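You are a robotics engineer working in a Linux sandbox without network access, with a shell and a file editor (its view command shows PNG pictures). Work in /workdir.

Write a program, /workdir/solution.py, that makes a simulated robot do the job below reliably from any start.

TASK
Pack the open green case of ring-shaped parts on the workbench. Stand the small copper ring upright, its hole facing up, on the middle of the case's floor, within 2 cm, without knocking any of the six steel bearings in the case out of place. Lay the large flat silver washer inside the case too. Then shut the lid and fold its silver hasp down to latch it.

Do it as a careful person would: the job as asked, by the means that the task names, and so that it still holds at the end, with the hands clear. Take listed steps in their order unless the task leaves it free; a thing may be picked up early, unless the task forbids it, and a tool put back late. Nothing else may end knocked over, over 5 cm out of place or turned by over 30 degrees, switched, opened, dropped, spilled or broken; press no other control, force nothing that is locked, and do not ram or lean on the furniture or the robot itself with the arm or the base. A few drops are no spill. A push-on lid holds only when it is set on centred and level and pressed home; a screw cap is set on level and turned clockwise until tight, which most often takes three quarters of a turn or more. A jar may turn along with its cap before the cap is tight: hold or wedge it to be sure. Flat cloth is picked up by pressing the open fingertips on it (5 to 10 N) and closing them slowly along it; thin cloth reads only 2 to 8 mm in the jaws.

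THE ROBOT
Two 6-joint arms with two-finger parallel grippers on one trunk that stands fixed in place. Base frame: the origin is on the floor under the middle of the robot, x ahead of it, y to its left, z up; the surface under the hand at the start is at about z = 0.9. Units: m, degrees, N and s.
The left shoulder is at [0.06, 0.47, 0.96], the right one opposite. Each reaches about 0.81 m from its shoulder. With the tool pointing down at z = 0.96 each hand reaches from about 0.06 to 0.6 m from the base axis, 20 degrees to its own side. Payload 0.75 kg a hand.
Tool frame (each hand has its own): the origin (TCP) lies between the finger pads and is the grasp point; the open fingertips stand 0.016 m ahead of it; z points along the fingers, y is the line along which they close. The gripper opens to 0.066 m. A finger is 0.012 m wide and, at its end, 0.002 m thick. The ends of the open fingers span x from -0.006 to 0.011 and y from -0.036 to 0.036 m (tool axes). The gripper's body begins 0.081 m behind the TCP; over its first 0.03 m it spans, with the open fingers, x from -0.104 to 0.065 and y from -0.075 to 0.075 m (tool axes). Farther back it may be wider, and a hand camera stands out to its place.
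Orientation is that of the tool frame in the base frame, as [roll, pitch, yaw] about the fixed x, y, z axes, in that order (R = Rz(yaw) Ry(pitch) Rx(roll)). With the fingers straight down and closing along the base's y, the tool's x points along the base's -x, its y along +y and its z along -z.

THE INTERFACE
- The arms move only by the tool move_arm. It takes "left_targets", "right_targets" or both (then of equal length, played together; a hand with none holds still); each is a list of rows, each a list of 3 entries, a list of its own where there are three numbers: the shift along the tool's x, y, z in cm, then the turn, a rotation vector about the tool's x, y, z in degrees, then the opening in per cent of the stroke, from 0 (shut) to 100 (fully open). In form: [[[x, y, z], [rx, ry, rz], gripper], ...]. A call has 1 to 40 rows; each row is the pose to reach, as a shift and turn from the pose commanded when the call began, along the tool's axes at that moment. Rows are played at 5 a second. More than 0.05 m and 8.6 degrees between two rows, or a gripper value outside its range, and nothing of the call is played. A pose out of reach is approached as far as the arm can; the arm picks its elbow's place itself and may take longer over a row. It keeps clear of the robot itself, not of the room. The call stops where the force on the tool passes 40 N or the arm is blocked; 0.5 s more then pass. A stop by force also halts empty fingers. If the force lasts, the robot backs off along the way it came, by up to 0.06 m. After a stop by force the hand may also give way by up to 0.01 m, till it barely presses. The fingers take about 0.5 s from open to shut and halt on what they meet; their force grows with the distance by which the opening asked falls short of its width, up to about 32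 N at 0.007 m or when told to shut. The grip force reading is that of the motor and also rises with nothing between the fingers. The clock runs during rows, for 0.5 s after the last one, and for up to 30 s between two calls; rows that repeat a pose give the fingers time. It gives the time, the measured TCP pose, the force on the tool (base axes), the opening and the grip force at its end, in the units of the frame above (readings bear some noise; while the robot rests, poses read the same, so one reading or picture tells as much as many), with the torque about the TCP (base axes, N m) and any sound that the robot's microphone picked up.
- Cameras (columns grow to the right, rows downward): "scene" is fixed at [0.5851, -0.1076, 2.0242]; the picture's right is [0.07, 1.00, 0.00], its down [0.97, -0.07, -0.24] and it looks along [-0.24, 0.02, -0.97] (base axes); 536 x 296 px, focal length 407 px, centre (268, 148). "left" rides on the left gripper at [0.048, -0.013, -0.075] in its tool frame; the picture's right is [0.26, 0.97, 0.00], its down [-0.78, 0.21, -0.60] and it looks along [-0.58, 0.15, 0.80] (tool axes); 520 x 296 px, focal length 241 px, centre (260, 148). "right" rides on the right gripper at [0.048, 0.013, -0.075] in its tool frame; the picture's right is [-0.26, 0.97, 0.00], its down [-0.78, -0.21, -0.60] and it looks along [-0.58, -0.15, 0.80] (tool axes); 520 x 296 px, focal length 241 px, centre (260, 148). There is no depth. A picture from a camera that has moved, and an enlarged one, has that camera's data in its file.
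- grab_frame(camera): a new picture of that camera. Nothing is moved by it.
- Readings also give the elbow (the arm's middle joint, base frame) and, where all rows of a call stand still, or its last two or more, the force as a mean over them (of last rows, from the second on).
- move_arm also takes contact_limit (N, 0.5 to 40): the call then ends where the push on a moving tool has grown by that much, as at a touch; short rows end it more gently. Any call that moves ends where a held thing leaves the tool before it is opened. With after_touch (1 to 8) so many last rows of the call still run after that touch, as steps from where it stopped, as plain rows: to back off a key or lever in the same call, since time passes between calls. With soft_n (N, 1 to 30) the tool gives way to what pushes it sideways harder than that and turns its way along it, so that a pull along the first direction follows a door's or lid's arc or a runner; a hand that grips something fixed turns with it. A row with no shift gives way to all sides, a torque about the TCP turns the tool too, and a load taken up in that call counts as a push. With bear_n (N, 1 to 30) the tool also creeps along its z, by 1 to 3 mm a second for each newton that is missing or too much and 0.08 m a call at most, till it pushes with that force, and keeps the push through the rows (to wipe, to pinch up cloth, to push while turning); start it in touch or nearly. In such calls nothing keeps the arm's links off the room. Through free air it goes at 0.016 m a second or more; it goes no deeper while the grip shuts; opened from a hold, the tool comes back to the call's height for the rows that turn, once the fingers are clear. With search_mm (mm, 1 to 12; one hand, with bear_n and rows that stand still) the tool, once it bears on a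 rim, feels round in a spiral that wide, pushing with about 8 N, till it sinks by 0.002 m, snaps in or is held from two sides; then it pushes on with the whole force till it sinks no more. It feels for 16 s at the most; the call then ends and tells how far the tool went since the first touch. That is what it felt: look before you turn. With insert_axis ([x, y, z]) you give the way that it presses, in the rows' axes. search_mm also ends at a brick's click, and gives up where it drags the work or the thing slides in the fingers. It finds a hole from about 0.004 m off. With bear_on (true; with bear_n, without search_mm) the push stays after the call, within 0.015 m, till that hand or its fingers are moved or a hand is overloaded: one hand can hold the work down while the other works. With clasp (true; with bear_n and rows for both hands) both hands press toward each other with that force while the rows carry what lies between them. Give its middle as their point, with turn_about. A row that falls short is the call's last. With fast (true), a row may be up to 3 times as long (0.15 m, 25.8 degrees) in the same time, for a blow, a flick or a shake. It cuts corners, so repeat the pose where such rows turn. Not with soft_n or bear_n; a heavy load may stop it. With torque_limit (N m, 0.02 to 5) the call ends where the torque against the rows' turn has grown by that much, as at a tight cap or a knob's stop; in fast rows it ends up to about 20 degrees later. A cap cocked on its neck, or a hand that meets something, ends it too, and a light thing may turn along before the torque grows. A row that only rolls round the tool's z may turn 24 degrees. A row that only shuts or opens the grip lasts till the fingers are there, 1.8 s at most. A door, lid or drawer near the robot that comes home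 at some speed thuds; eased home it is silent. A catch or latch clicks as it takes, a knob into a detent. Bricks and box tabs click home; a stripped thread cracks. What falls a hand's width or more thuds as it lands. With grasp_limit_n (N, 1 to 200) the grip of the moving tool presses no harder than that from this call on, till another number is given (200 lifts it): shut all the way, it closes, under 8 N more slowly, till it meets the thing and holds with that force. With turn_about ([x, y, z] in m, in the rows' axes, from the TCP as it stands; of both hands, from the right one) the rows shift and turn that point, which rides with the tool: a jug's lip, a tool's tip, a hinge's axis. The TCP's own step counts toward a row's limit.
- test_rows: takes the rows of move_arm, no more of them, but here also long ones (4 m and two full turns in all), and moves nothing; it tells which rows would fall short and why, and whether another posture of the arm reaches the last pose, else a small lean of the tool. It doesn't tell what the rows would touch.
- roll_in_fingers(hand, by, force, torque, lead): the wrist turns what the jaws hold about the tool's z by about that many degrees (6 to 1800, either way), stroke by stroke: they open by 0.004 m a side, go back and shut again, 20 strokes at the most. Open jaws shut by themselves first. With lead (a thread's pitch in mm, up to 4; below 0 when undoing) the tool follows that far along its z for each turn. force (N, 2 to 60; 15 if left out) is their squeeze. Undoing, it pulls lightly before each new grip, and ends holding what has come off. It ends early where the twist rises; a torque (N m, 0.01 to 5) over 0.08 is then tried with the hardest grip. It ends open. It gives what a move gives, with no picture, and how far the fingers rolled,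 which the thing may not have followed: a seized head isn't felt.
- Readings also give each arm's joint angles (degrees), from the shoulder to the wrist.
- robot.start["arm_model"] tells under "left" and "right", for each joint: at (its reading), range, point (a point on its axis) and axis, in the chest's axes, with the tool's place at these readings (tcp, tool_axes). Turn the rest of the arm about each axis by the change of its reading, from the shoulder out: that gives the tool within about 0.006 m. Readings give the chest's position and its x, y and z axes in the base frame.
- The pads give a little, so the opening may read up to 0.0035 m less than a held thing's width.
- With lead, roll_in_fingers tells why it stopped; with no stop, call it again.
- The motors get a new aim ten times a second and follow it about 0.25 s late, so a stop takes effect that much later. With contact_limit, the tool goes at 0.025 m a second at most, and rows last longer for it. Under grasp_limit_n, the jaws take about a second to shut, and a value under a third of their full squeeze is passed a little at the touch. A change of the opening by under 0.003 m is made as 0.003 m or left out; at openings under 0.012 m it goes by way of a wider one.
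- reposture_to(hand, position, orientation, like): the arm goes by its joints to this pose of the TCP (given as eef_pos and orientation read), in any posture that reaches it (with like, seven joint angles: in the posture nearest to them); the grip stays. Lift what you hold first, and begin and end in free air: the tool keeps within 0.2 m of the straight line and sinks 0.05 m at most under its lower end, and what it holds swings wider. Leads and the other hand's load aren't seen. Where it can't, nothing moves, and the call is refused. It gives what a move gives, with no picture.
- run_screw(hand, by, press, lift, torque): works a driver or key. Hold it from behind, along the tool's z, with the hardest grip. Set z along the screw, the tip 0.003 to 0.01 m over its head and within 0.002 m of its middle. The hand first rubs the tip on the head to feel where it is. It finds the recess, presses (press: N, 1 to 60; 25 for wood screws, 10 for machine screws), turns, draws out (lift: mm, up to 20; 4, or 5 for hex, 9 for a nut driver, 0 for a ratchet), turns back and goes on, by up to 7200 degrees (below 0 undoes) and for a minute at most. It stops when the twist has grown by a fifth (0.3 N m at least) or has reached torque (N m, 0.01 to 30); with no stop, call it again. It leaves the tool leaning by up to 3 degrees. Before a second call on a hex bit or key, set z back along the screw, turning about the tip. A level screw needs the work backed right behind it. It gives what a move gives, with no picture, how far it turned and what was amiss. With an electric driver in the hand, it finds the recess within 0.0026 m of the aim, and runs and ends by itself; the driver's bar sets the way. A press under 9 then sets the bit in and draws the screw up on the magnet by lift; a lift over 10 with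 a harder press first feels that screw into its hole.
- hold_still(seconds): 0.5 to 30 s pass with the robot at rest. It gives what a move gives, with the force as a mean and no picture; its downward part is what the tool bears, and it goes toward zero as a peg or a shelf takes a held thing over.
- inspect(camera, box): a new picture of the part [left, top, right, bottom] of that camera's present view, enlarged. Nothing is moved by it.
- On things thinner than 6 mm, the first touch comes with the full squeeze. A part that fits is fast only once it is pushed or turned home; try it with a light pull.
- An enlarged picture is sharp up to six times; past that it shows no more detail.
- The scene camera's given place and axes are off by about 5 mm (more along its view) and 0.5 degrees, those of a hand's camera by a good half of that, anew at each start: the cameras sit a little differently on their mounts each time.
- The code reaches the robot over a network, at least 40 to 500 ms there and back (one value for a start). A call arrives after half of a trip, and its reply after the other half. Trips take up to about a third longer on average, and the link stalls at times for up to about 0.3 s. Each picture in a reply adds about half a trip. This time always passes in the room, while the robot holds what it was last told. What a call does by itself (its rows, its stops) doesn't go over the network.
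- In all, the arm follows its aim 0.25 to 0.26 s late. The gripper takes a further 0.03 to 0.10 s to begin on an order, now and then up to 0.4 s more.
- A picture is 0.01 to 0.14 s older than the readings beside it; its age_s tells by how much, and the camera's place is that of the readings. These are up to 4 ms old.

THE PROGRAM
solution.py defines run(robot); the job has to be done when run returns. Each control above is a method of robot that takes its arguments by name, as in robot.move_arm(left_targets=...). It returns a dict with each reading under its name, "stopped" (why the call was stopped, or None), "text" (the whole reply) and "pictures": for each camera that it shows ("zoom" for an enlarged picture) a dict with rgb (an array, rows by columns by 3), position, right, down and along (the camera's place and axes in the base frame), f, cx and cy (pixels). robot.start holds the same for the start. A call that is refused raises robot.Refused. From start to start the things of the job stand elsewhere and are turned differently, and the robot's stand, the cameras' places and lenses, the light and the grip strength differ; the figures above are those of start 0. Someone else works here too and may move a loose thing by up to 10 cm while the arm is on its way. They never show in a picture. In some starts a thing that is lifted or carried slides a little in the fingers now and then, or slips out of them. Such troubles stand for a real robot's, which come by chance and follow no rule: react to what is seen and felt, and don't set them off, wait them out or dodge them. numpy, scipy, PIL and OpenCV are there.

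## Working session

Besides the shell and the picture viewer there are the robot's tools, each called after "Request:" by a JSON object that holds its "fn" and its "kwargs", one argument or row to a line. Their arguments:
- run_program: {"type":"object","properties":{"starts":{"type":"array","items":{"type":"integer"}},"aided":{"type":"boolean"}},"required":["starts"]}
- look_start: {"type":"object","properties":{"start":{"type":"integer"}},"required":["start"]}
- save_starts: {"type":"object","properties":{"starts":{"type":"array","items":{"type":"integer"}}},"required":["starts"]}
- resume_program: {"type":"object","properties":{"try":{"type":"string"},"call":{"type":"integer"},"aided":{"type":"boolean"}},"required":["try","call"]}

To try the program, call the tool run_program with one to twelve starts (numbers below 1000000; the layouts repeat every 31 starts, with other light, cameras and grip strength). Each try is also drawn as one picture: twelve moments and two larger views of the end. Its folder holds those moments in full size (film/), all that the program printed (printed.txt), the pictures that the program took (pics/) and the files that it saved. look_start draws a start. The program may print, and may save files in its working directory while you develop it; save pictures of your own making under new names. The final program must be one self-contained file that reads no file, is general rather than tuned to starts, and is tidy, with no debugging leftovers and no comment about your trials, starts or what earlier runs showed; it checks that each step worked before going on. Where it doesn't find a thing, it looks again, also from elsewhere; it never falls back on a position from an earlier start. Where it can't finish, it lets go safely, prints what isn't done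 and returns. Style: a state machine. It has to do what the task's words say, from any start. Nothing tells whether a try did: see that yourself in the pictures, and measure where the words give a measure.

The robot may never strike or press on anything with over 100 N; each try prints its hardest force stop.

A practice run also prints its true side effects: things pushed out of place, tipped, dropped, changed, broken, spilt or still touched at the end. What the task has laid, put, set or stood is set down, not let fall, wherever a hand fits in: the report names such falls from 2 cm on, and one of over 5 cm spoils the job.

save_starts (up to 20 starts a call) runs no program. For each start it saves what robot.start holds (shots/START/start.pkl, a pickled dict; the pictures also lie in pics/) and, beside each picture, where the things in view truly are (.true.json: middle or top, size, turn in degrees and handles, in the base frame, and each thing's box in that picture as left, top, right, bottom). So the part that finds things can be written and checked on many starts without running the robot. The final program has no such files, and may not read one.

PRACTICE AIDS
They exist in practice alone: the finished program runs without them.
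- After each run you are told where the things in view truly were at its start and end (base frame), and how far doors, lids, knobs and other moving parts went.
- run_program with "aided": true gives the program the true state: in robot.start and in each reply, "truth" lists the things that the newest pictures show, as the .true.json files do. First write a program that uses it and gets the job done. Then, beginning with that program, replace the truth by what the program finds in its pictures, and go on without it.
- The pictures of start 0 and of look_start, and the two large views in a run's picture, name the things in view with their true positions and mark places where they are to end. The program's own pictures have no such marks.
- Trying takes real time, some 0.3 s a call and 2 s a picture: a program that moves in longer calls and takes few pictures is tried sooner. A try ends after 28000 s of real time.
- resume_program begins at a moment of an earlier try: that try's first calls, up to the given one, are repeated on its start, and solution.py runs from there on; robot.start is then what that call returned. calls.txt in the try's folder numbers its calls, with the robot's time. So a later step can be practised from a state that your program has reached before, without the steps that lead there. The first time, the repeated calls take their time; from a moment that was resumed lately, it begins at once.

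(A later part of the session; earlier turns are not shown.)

```bash
cd /workdir && cat src/e1_plan.py
```

```text
# ---------------------------------------------------------------- planning

@dataclass(frozen=True)
class Kind:
    """A kind of part: its size, the jaws' opening round it, the fingertips' height over its foot (at
    zero they press), and the heights over that from which the hand looks at it."""
    name: str
    radius: float
    height: float
    opening: float
    gap: float
    hovers: tuple

    def is_held(self, arm):
        return -0.008 < arm.opening - 2 * self.radius < 0.003

    def grasp(self, foot, heading, lean):
        """Pose of the hand whose fingers close on such a part."""
        R = tool_axes(heading, lean)
        if self.gap > 0:
            pinch = TIP - [0, 0, 0.005]
        else:
            pinch = TIP + [0.7 * TIP_HALF * np.clip(lean / 15, -1, 1), 0, 0]
        p = foot - R @ pinch
        p[2] = foot[2] + self.gap + tips_below(R, 0)
        return p, R


RING = Kind("ring", RING_R, RING_H, 0.038, 0.002, (0.026,))
WASHER = Kind("washer", WASHER_R, WASHER_H, 0.052, 0.0, (0.035, 0.012))


def tips_below(R, opening):
    """How far the lowest corner of the fingertips lies under the TCP."""
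    return TIP_SKIN - min((finger @ R.T)[:, 2].min() for finger in finger_solids(opening, 0.03))


def raised(pose, height):
    return pose[0] + height * UP, pose[1]


def overhead(pose):
    """The pose at the height at which the fingers and their load clear the case's walls."""
    return raised(pose, max(0, CARRY_Z - pose[0][2]))


def hand_cloud(opening):
    """Points all over the hand (tool axes)."""
    cloud = []
    for solid in hand_solids(np.zeros(3), np.eye(3), opening):
        spacing = 0.006 if solid[:, 2].max() > 0 else 0.016
        a, b = solid[np.array(np.triu_indices(len(solid), 1))]
        points = (a + np.linspace(0, 1, 13)[:, None, None] * (b - a)).reshape(-1, 3)
        cloud += [solid, points[np.unique((points / spacing).round(), axis=0, return_index=True)[1]]]
    return np.vstack(cloud)


def off_prism(across, along):
    """Signed distance from a prism, given those from its sides and from its ends."""
    return np.hypot(np.maximum(across, 0), np.maximum(along, 0)) + np.minimum(np.maximum(across, along), 0)


def off_rectangle(points, half):
    return off_prism(*(np.abs(points[:, :2]) - half).T)


def crowding(distances, wanted):
    """Cost of coming nearer than wanted, steep where things would touch."""
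    nearest = distances.min()
    return 4 * max(0, 1 - nearest / wanted) ** 2 + 5000 * max(0, 0.003 - nearest)


@dataclass
class Plan:
    """How an arm takes a part and brings it by the gate to the goal; take and leave are heading and lean."""
    cost: float
    arm: Arm
    take: tuple
    leave: tuple
    goal: np.ndarray
    gate: np.ndarray = None


class Planner:
    """Chooses arm, heading and lean so that the hand keeps clear of the case and of what stands about."""
    LEANS = (-25, -15, 0, 10, 18, 25, 30, 35)
    HEADINGS = range(0, 360, 15)
    CLUTTER_H = 0.03

    def __init__(self, arms, case, back, clutter, bits, kind, part, failed):
        """From back on the bench may be full of tools. bits are the small things as (middle, radius, top);
        failed are the headings with which the part was missed before."""
        self.arms, self.case, self.back, self.bits = arms, case, back, bits
        self.kind, self.part, self.failed = kind, part, failed
        grid = level_grid(BenchMap.CORNER, BenchMap.SHAPE, BENCH_Z)
        free = ~clutter | (apart(grid, part.foot) < kind.radius + 0.01) | case.holds(grid)
        self.room = cv2.distanceTransform(free.astype(np.uint8), cv2.DIST_L2, 3) / 1000
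        self.clouds = {"take": hand_cloud(kind.opening), "leave": hand_cloud(2 * kind.radius + 0.008)}

    def off_walls(self, points):
        local = self.case.local(points)
        half = np.array([CASE_X, CASE_Y])
        across = np.maximum(off_rectangle(local, half), -off_rectangle(local, half - CASE_WALL))
        return off_prism(across, points[:, 2] - BENCH_Z - CASE_H)

    def off_lid(self, points):
        hinge, axes = self.case.lid_frame(self.case.lid)
        local = (points - hinge) @ axes - [CASE_X, 0, LID_T / 2]
        return off_prism(off_rectangle(local, (CASE_X, CASE_Y)), np.abs(local[:, 2]) - LID_T / 2)

    def off_small_things(self, points):
        cells = np.clip(((points[:, :2] - BenchMap.CORNER) * 1000).astype(int), 0, np.array(BenchMap.SHAPE) - 1)
        distances = [off_prism(self.room[tuple(cells.T)], points[:, 2] - BENCH_Z - self.CLUTTER_H)]
        distances += [off_prism(apart(points, middle) - radius, points[:, 2] - top) for middle, radius, top in self.bits]
        return np.min(distances, 0)

    def cost(self, arm, stage, foot, heading, lean):
        p, R = self.kind.grasp(foot, heading, lean)
        high = overhead((p, R))[0]
        stretch = arm.stretch(high, R)
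        roll = abs((heading - arm.bearing_of(p - WRIST_BACK * R[:, 2]) + 180) % 360 - 180)
        if stretch > WRIST_REACH or stretch < 0.22 or roll > 160:
            return np.inf
        points = p + self.clouds[stage] @ R.T
        body = points[self.clouds[stage][:, 2] < -0.04]
        way = np.vstack([points] + [body + high - p - [back, 0, 0] for back in (0, 0.03, 0.06)])
        beyond = np.maximum(points[:, 0] - self.back, 0) * np.minimum(points[:, 2] - BENCH_Z, 0.15)
        repeats = sum(stage == "take" and np.cos(np.radians(heading - other)) > 0.8 for other in self.failed)
        return (crowding(self.off_walls(points), 0.018) + crowding(self.off_lid(way), 0.025)
                + crowding(self.off_small_things(points[points[:, 2] < BENCH_Z + 0.06]), 0.018)
                + crowding(body[:, 2] - foot[2], 0.025) + 2500 * beyond.max()
                + (max(0, stretch - 0.54) / 0.04) ** 2 + (roll / 130) ** 2 + (lean / 35) ** 2 + 2 * repeats)

    def best(self, arm, stage, foot, lean, headings):
        """Cost and (heading, lean) of the best pose that the joints allow."""
        for cost, heading in sorted((self.cost(arm, stage, foot, heading, lean), heading) for heading in headings):
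            if cost < np.inf and arm.chain.allows(*self.kind.grasp(foot, heading, lean)):
                return cost, (heading, lean)
        return np.inf, None

    def grips(self):
        """Headings and lean to take the part, lean to leave it, and a cost.

        A ring that lies is tipped upright between the two leans, or else only brought into the open.
        """
        if self.part.lying is None:
            return [(self.HEADINGS, lean, lean, 0) for lean in self.LEANS]
        square = self.part.lying + np.arange(0, 360, 90)
        return ([(square[::2], lean, lean - np.sign(lean) * 66, 0) for lean in (-35, -28, 28, 35)]
                + [(square, lean, lean, 8) for lean in self.LEANS])

    def carry(self, goal):
        """The best way for one arm to move the part to the goal, or None."""
        plans = []
        for arm in self.arms:
            for headings, lean, final_lean, extra in self.grips():
                first, take = self.best(arm, "take", self.part.foot, lean, headings)
                if take is not None:
                    second, leave = self.best(arm, "leave", goal, final_lean, self.HEADINGS)
                    plans.append(Plan(first + second + extra, arm, take, leave, goal))
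        return min((plan for plan in plans if plan.cost < np.inf), key=lambda plan: plan.cost, default=None)

    def open_spot(self):
        """A free place on the bench beside the case that both arms reach well, near the part."""
        spots = level_grid((0.30, -0.3), (8, 31), BENCH_Z, 0.02).reshape(-1, 3)
        room = np.min([self.off_walls(spots), self.off_lid(spots + 0.1 * UP), self.off_small_things(spots)], 0)
        far = np.max([apart(spots, arm.shoulder) for arm in self.arms], 0)
        cost = 30 * np.maximum(0.065 - room, 0) + 10 * np.maximum(far - 0.56, 0) + apart(spots, self.part.foot)
        return spots[np.argmin(cost + 10 * self.case.holds(spots))]

    def gate(self, plan):
        """The place over the case's wall from which the part gets to its goal without passing over anything."""
        def cost(gate):
            way = np.linspace(gate, plan.goal, 20)
            room = min((apart(way, middle).min() - radius for middle, radius, _ in self.bits), default=1)
            stretch = plan.arm.stretch(*overhead(self.kind.grasp(gate, *plan.leave)))
            length = apart(self.part.foot, gate) + apart(gate, plan.goal)
            return length + 20 * max(0, 0.022 - room) + 50 * max(0, stretch - WRIST_REACH + 0.01)

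        if self.case.holds(self.part.foot) or not self.case.holds(plan.goal):
            return plan.goal
        gates = [(0, -CASE_Y), (0, CASE_Y)] + [(-CASE_X, y) for y in np.linspace(-0.12, 0.12, 25)]
        return min((self.case.world([x, y, FLOOR_Z]) for x, y in gates), key=cost)

    def plan(self, goal):
        """Straight to the goal if one arm does that well, else to a place where the other arm takes over."""
        plan = self.carry(goal) if self.part.lying is None else None
        spot = self.open_spot()
        if plan is None or plan.cost > 9 and apart(spot, self.part.foot) > 0.03:
            relay = self.carry(spot)
            if plan is None or relay is not None and relay.cost + 6 < plan.cost:
                plan = relay
        if plan is not None:
            plan.gate = self.gate(plan)
        return plan
```

```bash
cd /workdir && cat src/e2_job.py; cat dev/trace.py; cat sm.py; ls runs | tail -30
```

```text
# ---------------------------------------------------------------- the job

class GiveUp(Exception):
    """The job cannot be finished."""


class Job:
    """State machine. Each state looks whether its goal holds, works on it if not, and names the next state."""
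    STEPS = {"survey": "survey the bench", "place_ring": "stand the ring in the case",
             "place_washer": "lay the washer in the case", "shut_lid": "shut the lid", "latch": "latch the hasp"}
    TRIES = {"survey": 2, "place_ring": 12, "place_washer": 10, "shut_lid": 8, "latch": 4}

    def __init__(self, robot):
        self.robot, self.bench = robot, BenchMap()
        self.left, self.right = self.arms = [Arm(robot, side, self.bench) for side in ("left", "right")]
        self.eye = View.of(robot.start["pictures"]["scene"])
        self.case = self.back = self.clutter = None
        self.bearings, self.misses = [], []
        self.parts, self.laid = {}, set()
        self.tries = dict.fromkeys(self.TRIES, 0)

    def run(self):
        state = "survey"
        try:
            while state is not None:
                self.tries[state] += 1
                if self.tries[state] > self.TRIES[state]:
                    raise GiveUp("it did not work in several tries")
                try:
                    state = getattr(self, state)()
                except self.robot.Refused:
                    self.let_go()
        except GiveUp as reason:
            self.let_go()
            steps = list(self.STEPS.values())
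            print(f"Not done ({reason}): " + ", ".join(steps[steps.index(self.STEPS[state]):]))
        else:
            print("Done: the ring and the washer are in the case, the lid is shut and the hasp is latched.")

    # ------------------------------------------------------------ states

    def survey(self):
        for arm in self.arms:
            self.park(arm)
        tiles = list(self.tiles())
        for view, hidden in tiles:
            self.bench.add(view, hidden)
        self.bench.finish()
        self.clutter = find_clutter(self.bench)
        self.locate_case()
        self.back = self.case.middle[0] + CASE_X + 0.015
        self.bearings = self.see_bearings()
        for kind in (RING, WASHER):
            self.note(kind, self.likeliest(kind, tiles))
        for arm in self.arms:
            self.align(arm)
        return "place_ring"

    def place_ring(self):
        ring = self.locate(RING)
        goal = self.case.world([0, 0, FLOOR_Z])
        if ring.lying is None and apart(ring.foot, goal) < 0.012 and self.is_laid(RING, "place_ring"):
            return "place_washer"
        self.transfer(RING, goal)
        return "place_ring"

    def place_washer(self):
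        washer = self.locate(WASHER)
        if not (self.case.holds(washer.foot) and self.is_laid(WASHER, "place_washer")):
            self.transfer(WASHER, self.washer_spot())
            return "place_washer"
        ring = self.locate(RING)
        if ring.lying is not None or apart(ring.foot, self.case.middle) > 0.015:
            return "place_ring"
        unseen = len(self.bearings) - self.bearings_in_place()
        if unseen:
            print(f"{unseen} of the bearings are no longer seen in their places.")
        return "shut_lid"

    def shut_lid(self):
        self.locate_case()
        if self.case.lid < 30 or self.bearings and not self.bearings_in_place():
            return "latch"
        self.lower_lid(self.right)
        self.park(self.right)
        return "shut_lid"

    def latch(self):
        self.locate_case(shut=True)
        latched = self.hold_lid(self.right) and self.fold_hasp(self.left)
        self.right.move(raised(self.right.pose, 0.06), step=0.01)
        self.let_go()
        return None if latched else "shut_lid"

    # ------------------------------------------------------------ looking

    def zoom(self, middle, times):
        """An enlarged picture of the scene camera, and what the arms hide of it."""
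        size = np.array(self.eye.rgb.shape[1::-1])
        half = size / times / 2
        middle = np.clip(middle, half, size - half)
        frame = np.r_[middle - half, middle + half].round().astype(int).tolist()
        view = View.of(self.robot.inspect(camera="scene", box=frame)["pictures"]["zoom"])
        return view, view.cover(self.left.solids() + self.right.solids())

    def zoom_on(self, point, times):
        return self.zoom(self.eye.pixels(point), times)

    def tiles(self, times=2.75):
        """Overlapping enlarged pictures of all the bench that the scene camera shows."""
        size = np.array(self.eye.rgb.shape[1::-1])
        places = self.bench.grid[::10, ::10]
        wanted = self.eye.pixels(places[on_bench(places, 0.06)])
        for step in np.ndindex(3, 3):
            middle = size / times / 2 + np.array(step) * (size - size / times) / 2
            if np.all(np.abs(wanted - middle) < size / 6, 1).sum() > 5:
                yield self.zoom(middle, times)

    def hand_views(self, near):
        """Pictures of the bench from above through the hands, first by the arm nearer to that point."""
        for arm in sorted(self.arms, key=lambda arm: apart(arm.shoulder, near)):
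            for x, lean, share in ((0.3, 0, 0.85), (0.38, 15, 0.8), (0.38, 15, 0.5), (0.3, 0, 0.45), (0.34, 20, 0.15)):
                arm.grip = STROKE
                if arm.move((np.array([x, share * arm.shoulder[1], BENCH_Z + 0.17]), tool_axes(0, lean))):
                    yield self.hand_look(arm)
            self.park(arm)

    @staticmethod
    def hand_look(arm):
        view = arm.look()
        return view, ~arm.unhidden(view)

    def locate_case(self, shut=False):
        """Find the case anew: near where it was, in the whole scene, else through the hands."""
        if self.case is not None and self.refit_case(shut):
            return
        whole = View.of(self.robot.grab_frame(camera="scene")["pictures"]["scene"])
        case = find_case(whole, whole.cover(self.left.solids() + self.right.solids()), shut)
        if case is not None:
            self.case = case
            self.refit_case(shut)
            return
        views = self.hand_views(np.zeros(3))
        self.case = next(filter(None, (find_case(view, hidden, shut) for view, hidden in views)), None)
        self.let_go()
        if self.case is None:
            raise GiveUp("the case was not found")

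    def refit_case(self, shut=False, unless_within=0.0):
        """Measure the case again and take that over, unless it has moved less than given. True if taken."""
        case = find_case(*self.zoom_on(self.case.world([0.02, 0, BENCH_Z + 0.06]), 1.8), shut)
        if case is None or apart(case.middle, self.case.middle) < unless_within:
            return False
        self.case = case
        return True

    def sightings(self, kind, view, hidden, near=None):
        """The parts of that kind in the picture; with near, only those close to that part."""
        if kind is RING:
            found = find_rings(view, hidden, self.case)
        elif near is None:
            found = find_washers(view, hidden, self.case, self.case.middle + BENCH_Z * UP, BENCH_Z, 0.7)
        else:
            found = find_washers(view, hidden, self.case, near.foot, near.foot[2], 0.03)
        return [part for part in found if near is None or apart(part.foot, near.foot) < 0.025]

    def misses_at(self, part):
        """Headings with which a hand has failed to take something at the part's place."""
        return [heading for foot, heading in self.misses if apart(part.foot, foot) < 0.012]

    def likeliest(self, kind, views):
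        found = [part for view, hidden in views for part in self.sightings(kind, view, hidden)]
        for part in sorted(found, key=lambda part: (len(self.misses_at(part)), -part.clarity)):
            confirmed = self.confirm(kind, part)
            if confirmed is not None:
                return confirmed
        return None

    def confirm(self, kind, part):
        """The part as the closest picture of the scene camera shows it, or None."""
        if not self.eye.shows(part.foot):
            return None
        return next(iter(self.sightings(kind, *self.zoom_on(part.foot, 6), near=part)), None)

    def note(self, kind, part):
        self.parts.pop(kind, None)
        if part is not None:
            self.parts[kind] = part

    def locate(self, kind):
        """Find the case and the part anew: where it was, all over the scene, else through the hands."""
        self.locate_case()
        last = self.parts.get(kind)
        part = None if last is None or self.misses_at(last) else self.confirm(kind, last)
        part = part or self.likeliest(kind, self.tiles())
        if part is None or len(self.misses_at(part)) == 3:
            near = last.foot if last is not None else self.right.shoulder if kind is RING else self.left.shoulder
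            found = (seen for view in self.hand_views(near) for seen in self.sightings(kind, *view))
            part = next((seen for seen in found if not self.misses_at(seen)), part)
            self.let_go()
        if part is None:
            raise GiveUp(f"the {kind.name} was not found")
        self.note(kind, part)
        return part

    def is_laid(self, kind, state):
        """A part that slipped into the case is taken up again and set down, as long as tries are left."""
        return kind in self.laid or self.tries[state] >= self.TRIES[state] - 2

    def see_bearings(self):
        return find_bearings(*self.zoom_on(self.case.world([0, 0, FLOOR_Z]), 3), self.case)

    def bearings_in_place(self):
        now = self.see_bearings()
        return sum(any(apart(was, bearing) < 0.008 for bearing in now) for was in self.bearings)

    # ------------------------------------------------------------ moving about

    def travel(self, arm, pose):
        """Rise, and go to the pose by the lane in front of the open lid. A stop is tried again once."""
        lane = np.inf if self.case is None else self.case.middle[0] - 0.05
        for _ in range(2):
            gripping = arm.is_gripping
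            high = overhead(arm.pose)
            way = [(np.r_[lane, p[1:]], R) for p, R in (high, pose) if p[0] > lane] + [pose]
            if high[0][2] - arm.pose[0][2] < 0.01 or arm.move(high, step=0.015):
                arm.anchor()
                if arm.move(*way, step=0.03):
                    return True
            if gripping and not arm.is_gripping:
                break
        return False

    def park(self, arm):
        if np.linalg.norm(arm.pose[0] - arm.rest[0]) > 0.05:
            self.travel(arm, arm.rest)

    def let_go(self):
        """Put whatever is held back where it was taken, and take both hands out of the way."""
        for arm in self.arms:
            try:
                if arm.is_gripping:
                    self.travel(arm, overhead(arm.taken_at))
                    arm.move(raised(arm.taken_at, -PRESS), step=0.008)
                    arm.set_grip(arm.opening + 0.01)
                self.park(arm)
            except self.robot.Refused:
                print(f"The {arm.side} arm could not be taken back.")

    def align(self, arm):
        """Look at the bench beside the case till the hand knows its true pose."""
        for aside in (0.22, 0.32, 0.12):
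            p = np.array([0.3, self.case.middle[1] + np.sign(arm.shoulder[1]) * aside, BENCH_Z + 0.11])
            if self.travel(arm, (p, tool_axes(arm.bearing_of(p) / 2, 5))):
                arm.look()
            if arm.placed_at is not None:
                break
        self.park(arm)

    # ------------------------------------------------------------ the ring and the washer

    def bits(self, kind):
        """The small things that the hand must not touch while it moves a part of that kind."""
        bits = [(self.case.world(bearing), BEARING_R, FLOOR_Z + BEARING_H) for bearing in self.bearings]
        return bits + [(part.foot, other.radius, part.foot[2] + other.height)
                       for other, part in self.parts.items() if other is not kind]

    def washer_spot(self):
        """The roomiest place on the case's long middle line, on the left arm's side if that is as good."""
        spots = self.case.world(level_grid((-0.004, -0.08), (5, 81), FLOOR_Z, 0.002).reshape(-1, 3))
        room = np.min([apart(spots, middle) - radius for middle, radius, _ in self.bits(WASHER)], 0)
        return spots[np.argmax(room - 0.05 * apart(spots, self.left.shoulder))]

    def transfer(self, kind, goal):
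        """Move the part to the goal, or as far toward it as one arm can."""
        part = self.parts[kind]
        plan = Planner(self.arms, self.case, self.back, self.clutter, self.bits(kind), kind, part,
                       self.misses_at(part)).plan(goal)
        if plan is None:
            raise GiveUp(f"no hand gets at the {kind.name}")
        if not self.take(kind, part, plan):
            self.misses.append((part.foot, plan.take[0]))
        else:
            self.laid.discard(kind)
            if self.carry(kind, plan) and self.set_down(kind, part, plan):
                self.laid.add(kind)
                self.note(kind, Part(plan.goal))
        self.let_go()

    def take(self, kind, part, plan):
        """Come down on the part, looking on the way whether it is still there. True if the jaws hold it."""
        arm, pose = plan.arm, kind.grasp(part.foot, *plan.take)
        arm.grip = kind.opening
        if not self.travel(arm, overhead(pose)):
            return False
        arm.look()
        for height in kind.hovers:
            if not arm.move(raised(pose, height), step=0.015):
                return False
            seen = self.sightings(kind, *self.hand_look(arm), near=part)
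            if seen and apart(seen[0].foot, part.foot) < 0.008:
                pose = kind.grasp(seen[0].foot, *plan.take)
            elif seen or height == kind.hovers[0] and not self.misses_at(part):
                return False
        if not (arm.settle(*raised(pose, kind.hovers[-1]))
                and arm.move(raised(pose, 0 if kind.gap else -PRESS), step=0.004)):
            return False
        arm.set_grip(0.0)
        arm.taken_at, held = arm.pose, kind.is_held(arm)
        if not held:
            arm.set_grip(kind.opening)
        return held

    def carry(self, kind, plan):
        """Bring the part over its goal; a goal in the case follows the case. True if the part is still held."""
        arm, inside = plan.arm, self.case.holds(plan.goal)
        local = self.case.local([plan.gate, plan.goal])
        for _ in range(3):
            if not self.travel(arm, overhead(kind.grasp(plan.gate, *plan.leave))):
                return False
            if not (inside and self.refit_case(unless_within=0.008)):
                arm.look()
                return arm.move(overhead(kind.grasp(plan.goal, *plan.leave))) and kind.is_held(arm)
            plan.gate, plan.goal = self.case.world(local)
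        return False

    def set_down(self, kind, part, plan):
        """Lower the part till it bears on the ground, and let go. True if it was held till then."""
        arm = plan.arm
        grip_height = arm.taken_at[0][2] - kind.grasp(part.foot, *plan.take)[0][2]
        pose = raised(kind.grasp(plan.goal, *plan.leave), grip_height)
        if not (arm.move(raised(pose, 0.014), step=0.012) and arm.settle(*raised(pose, 0.014), 0.003, 2)):
            return False
        arm.move(raised(pose, -PRESS), step=0.004)
        if arm.pose[0][2] > pose[0][2] + 0.012:
            return False
        held = kind.is_held(arm)
        arm.set_grip(2 * kind.radius + 0.008)
        return held

    # ------------------------------------------------------------ the lid and the hasp

    def astride(self, angle, slant, depth=0.028):
        """Pose with the lid's right edge between the jaws; they tip from slant to a wedge as the lid comes down."""
        hinge, axes = self.case.lid_frame(angle)
        outward, across, top = axes.T
        tip, sway = (np.radians(np.interp(angle, (15, 70, 110), ends)) for ends in ((28, 0, -slant), (20, 5, 0)))
        R = pointing(np.cos(tip) * across - np.sin(tip) * top - np.tan(sway) * outward, -outward)
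        return hinge + axes @ [0.135, -CASE_Y, LID_T / 2] - R @ (TIP - [0, 0, depth]), R

    def lower_lid(self, arm):
        """Guide the lid down between loose jaws, and draw the lower finger out over the rim."""
        loose, start = 0.042, self.case.lid
        slant = next((s for s in range(12, 40, 2) if arm.stretch(*self.astride(110, s)) < WRIST_REACH), 40)
        end = next(a for a in range(10, 45) if self.astride(a, slant)[0][2]
                   - tips_below(self.astride(a, slant)[1], loose) > BENCH_Z + CASE_H + 0.007)
        arm.grip = STROKE
        p, R = self.astride(start, slant, -0.04)
        if not (arm.move((p + self.case.axes @ [-0.06, -0.03, 0.02], R), step=0.03) and arm.move((p, R))):
            return
        if self.refit_case(unless_within=0.008) or not arm.settle(p, R, 0.003, 2):
            return
        if arm.move(self.astride(start, slant), step=0.015):
            arm.grip = loose
            arm.move(*[self.astride(a, slant) for a in np.linspace(start, end, 25)[1:]], step=0.015)
        p, R = arm.pose
        arm.move((p + self.case.axes @ [0, -0.05, 0.004], R), step=0.005)
        arm.move((p + self.case.axes @ [0, -0.08, 0.06], R))

    def hold_lid(self, arm):
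        """Press the lid home with shut fingers and keep the case from sliding. True if the lid is down."""
        spot = self.case.world([0, -0.06, BENCH_Z + CASE_H + LID_T])
        heading = turn("z", arm.bearing_of(spot) + 10)[:, 0]
        for lean in np.radians(range(25, 56, 3)):
            R = pointing(np.sin(lean) * heading - np.cos(lean) * UP, self.case.axes[:, 0])
            pose = (np.r_[(spot - R @ TIP)[:2], spot[2] + tips_below(R, 0)], R)
            if arm.stretch(*raised(pose, 0.03)) < WRIST_REACH - 0.015:
                break
        arm.grip = 0.0
        if not arm.move(raised(pose, 0.06), step=0.03) or self.refit_case(shut=True, unless_within=0.008):
            return False
        arm.move(raised(pose, -0.004), step=0.008)
        arm.bear_down(18)
        return abs(arm.pose[0][2] - pose[0][2]) < 0.008

    def fold_hasp(self, arm):
        """Stroke the hasp down along its arc with shut fingertips, and press it home. True if it is seen down."""
        ahead, left = self.case.axes.T[:2]
        pivot, R = self.case.world(HASP_PIVOT), pointing(0.4 * ahead - 0.2 * left - 0.9 * UP, ahead)

        def touching(angle, off):
            plate = self.case.axes @ turn("y", angle)
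            edge = TIP + [np.interp(angle, (0, HASP_OPEN), (-0.004, 0.002)), 0, TIP_SKIN]
            return pivot + plate @ [-off, 0, -0.0205] - R @ edge, R

        def is_down():
            arm.grip = STROKE
            arm.move((pivot - 0.075 * ahead + 0.045 * left + 0.035 * UP, turn("z", -20) @ R), step=0.03)
            angle = find_hasp(*self.hand_look(arm), self.case)
            return angle is not None and angle < 4

        yielding = np.cross(UP, pivot - arm.shoulder)
        for overshoot in (0.02, 0.03):
            if is_down():
                return True
            arm.grip = 0.0
            if not (arm.move(raised(touching(HASP_OPEN, 0.015), 0.02), touching(HASP_OPEN, 0.015))
                    and arm.settle(*touching(HASP_OPEN, 0.012), 0.002, 2)):
                return False
            home = (touching(0, 0)[0] + overshoot * yielding / (yielding @ ahead), R)
            arm.move(*[touching(a, 0.002) for a in range(HASP_OPEN, -1, -16)], home, step=0.003)
            arm.move(touching(0, 0.002), touching(0, 0.035), step=0.008)
        return is_down()


def run(robot):
    Job(robot).run()


# ---- development only
import pickle as _pk, traceback as _tb
np.set_printoptions(precision=1, suppress=True, linewidth=170)
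_T = []
def tr(*a): _T.append(' '.join(str(x) for x in a))
class Tap:
    def __init__(s, robot):
        s._r = robot; s.start = robot.start; s.Refused = robot.Refused; s.log = [('start', {}, robot.start)]; s.last = robot.start; s.seen = {}
    def __getattr__(s, name):
        def f(**k):
            try: r = getattr(s._r, name)(**k)
            except s.Refused as e: tr('   ! REFUSED', name, e); s.log.append((name, k, {'refused': str(e)})); raise
            s.log.append((name, k, r))
            if 't' in r: s.last = r
            for t in r.get('truth', []):
                key = t['name'] + (str(np.round(np.array(t['centre'][:2]) / 0.012).astype(int)) if 'ball' in t['name'] else '')
                if any(w in t['name'] for w in ('ferrule', 'fender', 'case')) and 'centre' in t:
                    v = (np.round(np.array(t['centre']) * 1000).astype(int).tolist(), t.get('now', ''), t.get('tilt', ''))
                    if 'hasp' in key or 'lid' in key: v = round(t.get('now', 0))
                    if s.seen.get(key) != v: s.seen[key] = v; tr('   = truth', len(s.log) - 1, key, v)
            odd = [l for l in r['text'].split('\n') if not l.startswith(('left_', 'right_', 'chest', 't:', 'taken', 'left joints', 'right joints')) and 'times; it has' not in l]
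            if odd: tr('   !', len(s.log) - 1, odd)
            return r
        return f
    def save(s): _pk.dump(s.log, open('log.pkl', 'wb'))
def _f(x):
    if isinstance(x, Part): return 'Part(%s %s %.2f)' % (x.foot * 1000, x.lying if x.lying is None else round(x.lying), x.clarity)
    if isinstance(x, Plan): return 'Plan(%.1f %s %s %s %s)' % (x.cost, x.arm.side, np.round(x.take), np.round(x.leave), np.r_[x.gate[:2], x.goal] * 1000)
    if isinstance(x, Case): return 'Case(%s %.1f %.1f)' % (x.middle[:2] * 1000, x.yaw, x.lid)
    if isinstance(x, Kind): return x.name
    if isinstance(x, list): return '[' + ', '.join(map(_f, x)) + ']'
    if isinstance(x, np.ndarray): return str(x * 1000)
    return str(x)
_tap = [None]
def _wrap(owner, name, extra=None):
    f = owner[name] if isinstance(owner, dict) else getattr(owner, name)
    def g(*a, **k):
        r = f(*a, **k); tr(len(_tap[0].log) - 1, 't%.0f' % _tap[0].last['t'], name, extra(a, r) if extra else _f(r)); return r
    if isinstance(owner, dict): owner[name] = g
    else: setattr(owner, name, g)
for _n in ('survey', 'place_ring', 'place_washer', 'shut_lid', 'latch', 'take', 'carry', 'set_down', 'bearings_in_place', 'hold_lid', 'fold_hasp'): _wrap(Job, _n)
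_wrap(Job, 'sightings', lambda a, r: a[1].name + ' ' + _f(r)); _wrap(Planner, 'plan')
for _n in ('find_case', 'find_hasp'): _wrap(globals(), _n)
_wrap(globals(), 'find_bearings', lambda a, r: [np.round(b[:2] * 1000).astype(int).tolist() for b in r])
_wrap(Arm, 'look', lambda a, r: '%s %s %s %s mount %s' % (a[0].side, a[0].placed_at is not None and a[0].placed_at[0] is a[0].read[0], a[0].shift * 1000, np.degrees(rotvec(a[0].twist)), a[0].mount_known))
_wrap(Arm, 'move', lambda a, r: '%s %s to %s err %s %.1f F %s open %.1f' % (a[0].side[0], r, a[-1][0] * 1000, (a[0].pose[0] - a[-1][0]) * 1000, np.degrees(np.linalg.norm(rotvec(a[0].pose[1] @ a[-1][1].T))), np.array(_tap[0].last[a[0].side + '_contact_force']), a[0].opening * 1000))
_wrap(Arm, 'set_grip', lambda a, r: 'open %.1f' % (a[0].opening * 1000)); _wrap(Arm, 'bear_down', lambda a, r: '%s %s' % (a[0].pose[0] * 1000, _tap[0].last[a[0].side + '_contact_force']))
_run = run
def run(robot):
    _tap[0] = t = Tap(robot)
    try: _run(t)
    except Exception: tr(_tb.format_exc()); raise
    finally: t.save(); open('trace.txt', 'w').write('\n'.join(_T) + '\n')
import sys,glob,pickle,re,numpy as np
np.set_printoptions(precision=0,suppress=True,linewidth=200)
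for run in sorted(sum([glob.glob('runs/%s*'%a) for a in sys.argv[1:]],[])):
    try: log=pickle.load(open(run+'/log.pkl','rb')); T=open(run+'/trace.txt').read()
    except Exception as e: print(run,e); continue
    last={}; B0=None; B=None; cases=[]
    for n,k,r in log:
        tr=r.get('truth',[])
        c=[t for t in tr if t['name']=='bearing case']
        if c: C=np.array((c[0].get('centre') or c[0]['top'])[:2]); yaw=np.radians(c[0]['yaw']+90); cases.append(C)
        elif not cases: continue
        M=np.array([[np.cos(yaw),np.sin(yaw)],[-np.sin(yaw),np.cos(yaw)]])
        for t in tr:
            if t['name'] in('copper ferrule','fender washer'): last[t['name'][:6]]=(M@(np.array(t['centre'][:2])-C)*1000,round(t['centre'][2]*1000),t['tilt'])
        b=[M@(np.array(t['centre'][:2])-C)*1000 for t in tr if t['name']=='ball bearing']
        if len(b)>=5: B=np.array(b)
    nom=np.array([(x,y) for x in(-40,35) for y in(-80,0,80)])
    s=''
    if cases: s='%s %s bear %.0f case %s'%(last.get('copper'),last.get('fender'),-1 if B is None else np.linalg.norm(B[:,None]-nom,axis=2).min(1).max(),(cases[-1]-cases[0])*1000)
    s=s.replace('array','')
    t=max(r.get('t',0) for n,k,r in log)
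    print(run[5:],'t%.0f n%d'%(t,len(log)),'plans',len(re.findall(' plan ',T)),'slip',T.count('left the tool'),'miss',T.count('take False'),'stops',len(re.findall('stopped|out of reach|REFUSED',T))-T.count('left the tool'),'nolook',len(re.findall(r'look \w+ False',T)),'lid',T.count('shut_lid shut_lid'),'latch',len(re.findall(r' latch \w+\n',T)),s,'|',open(run+'/printed.txt').read().strip().replace('Done: the ring and the washer are in the case, the lid is shut and the hasp is latched.','ok')[-200:])
005_start8
006_start0
007_start8
008_start1
008_start4
009_start1
009_start4
010_start1
010_start4
011_start4
012_start4
013_start1
013_start8
014_start1
015_start0
015_start2
015_start3
015_start4
015_start5
015_start6
016_start0
016_start11
016_start12
016_start16
016_start3
016_start5
016_start7
016_start9
017_start5
017_start7
```

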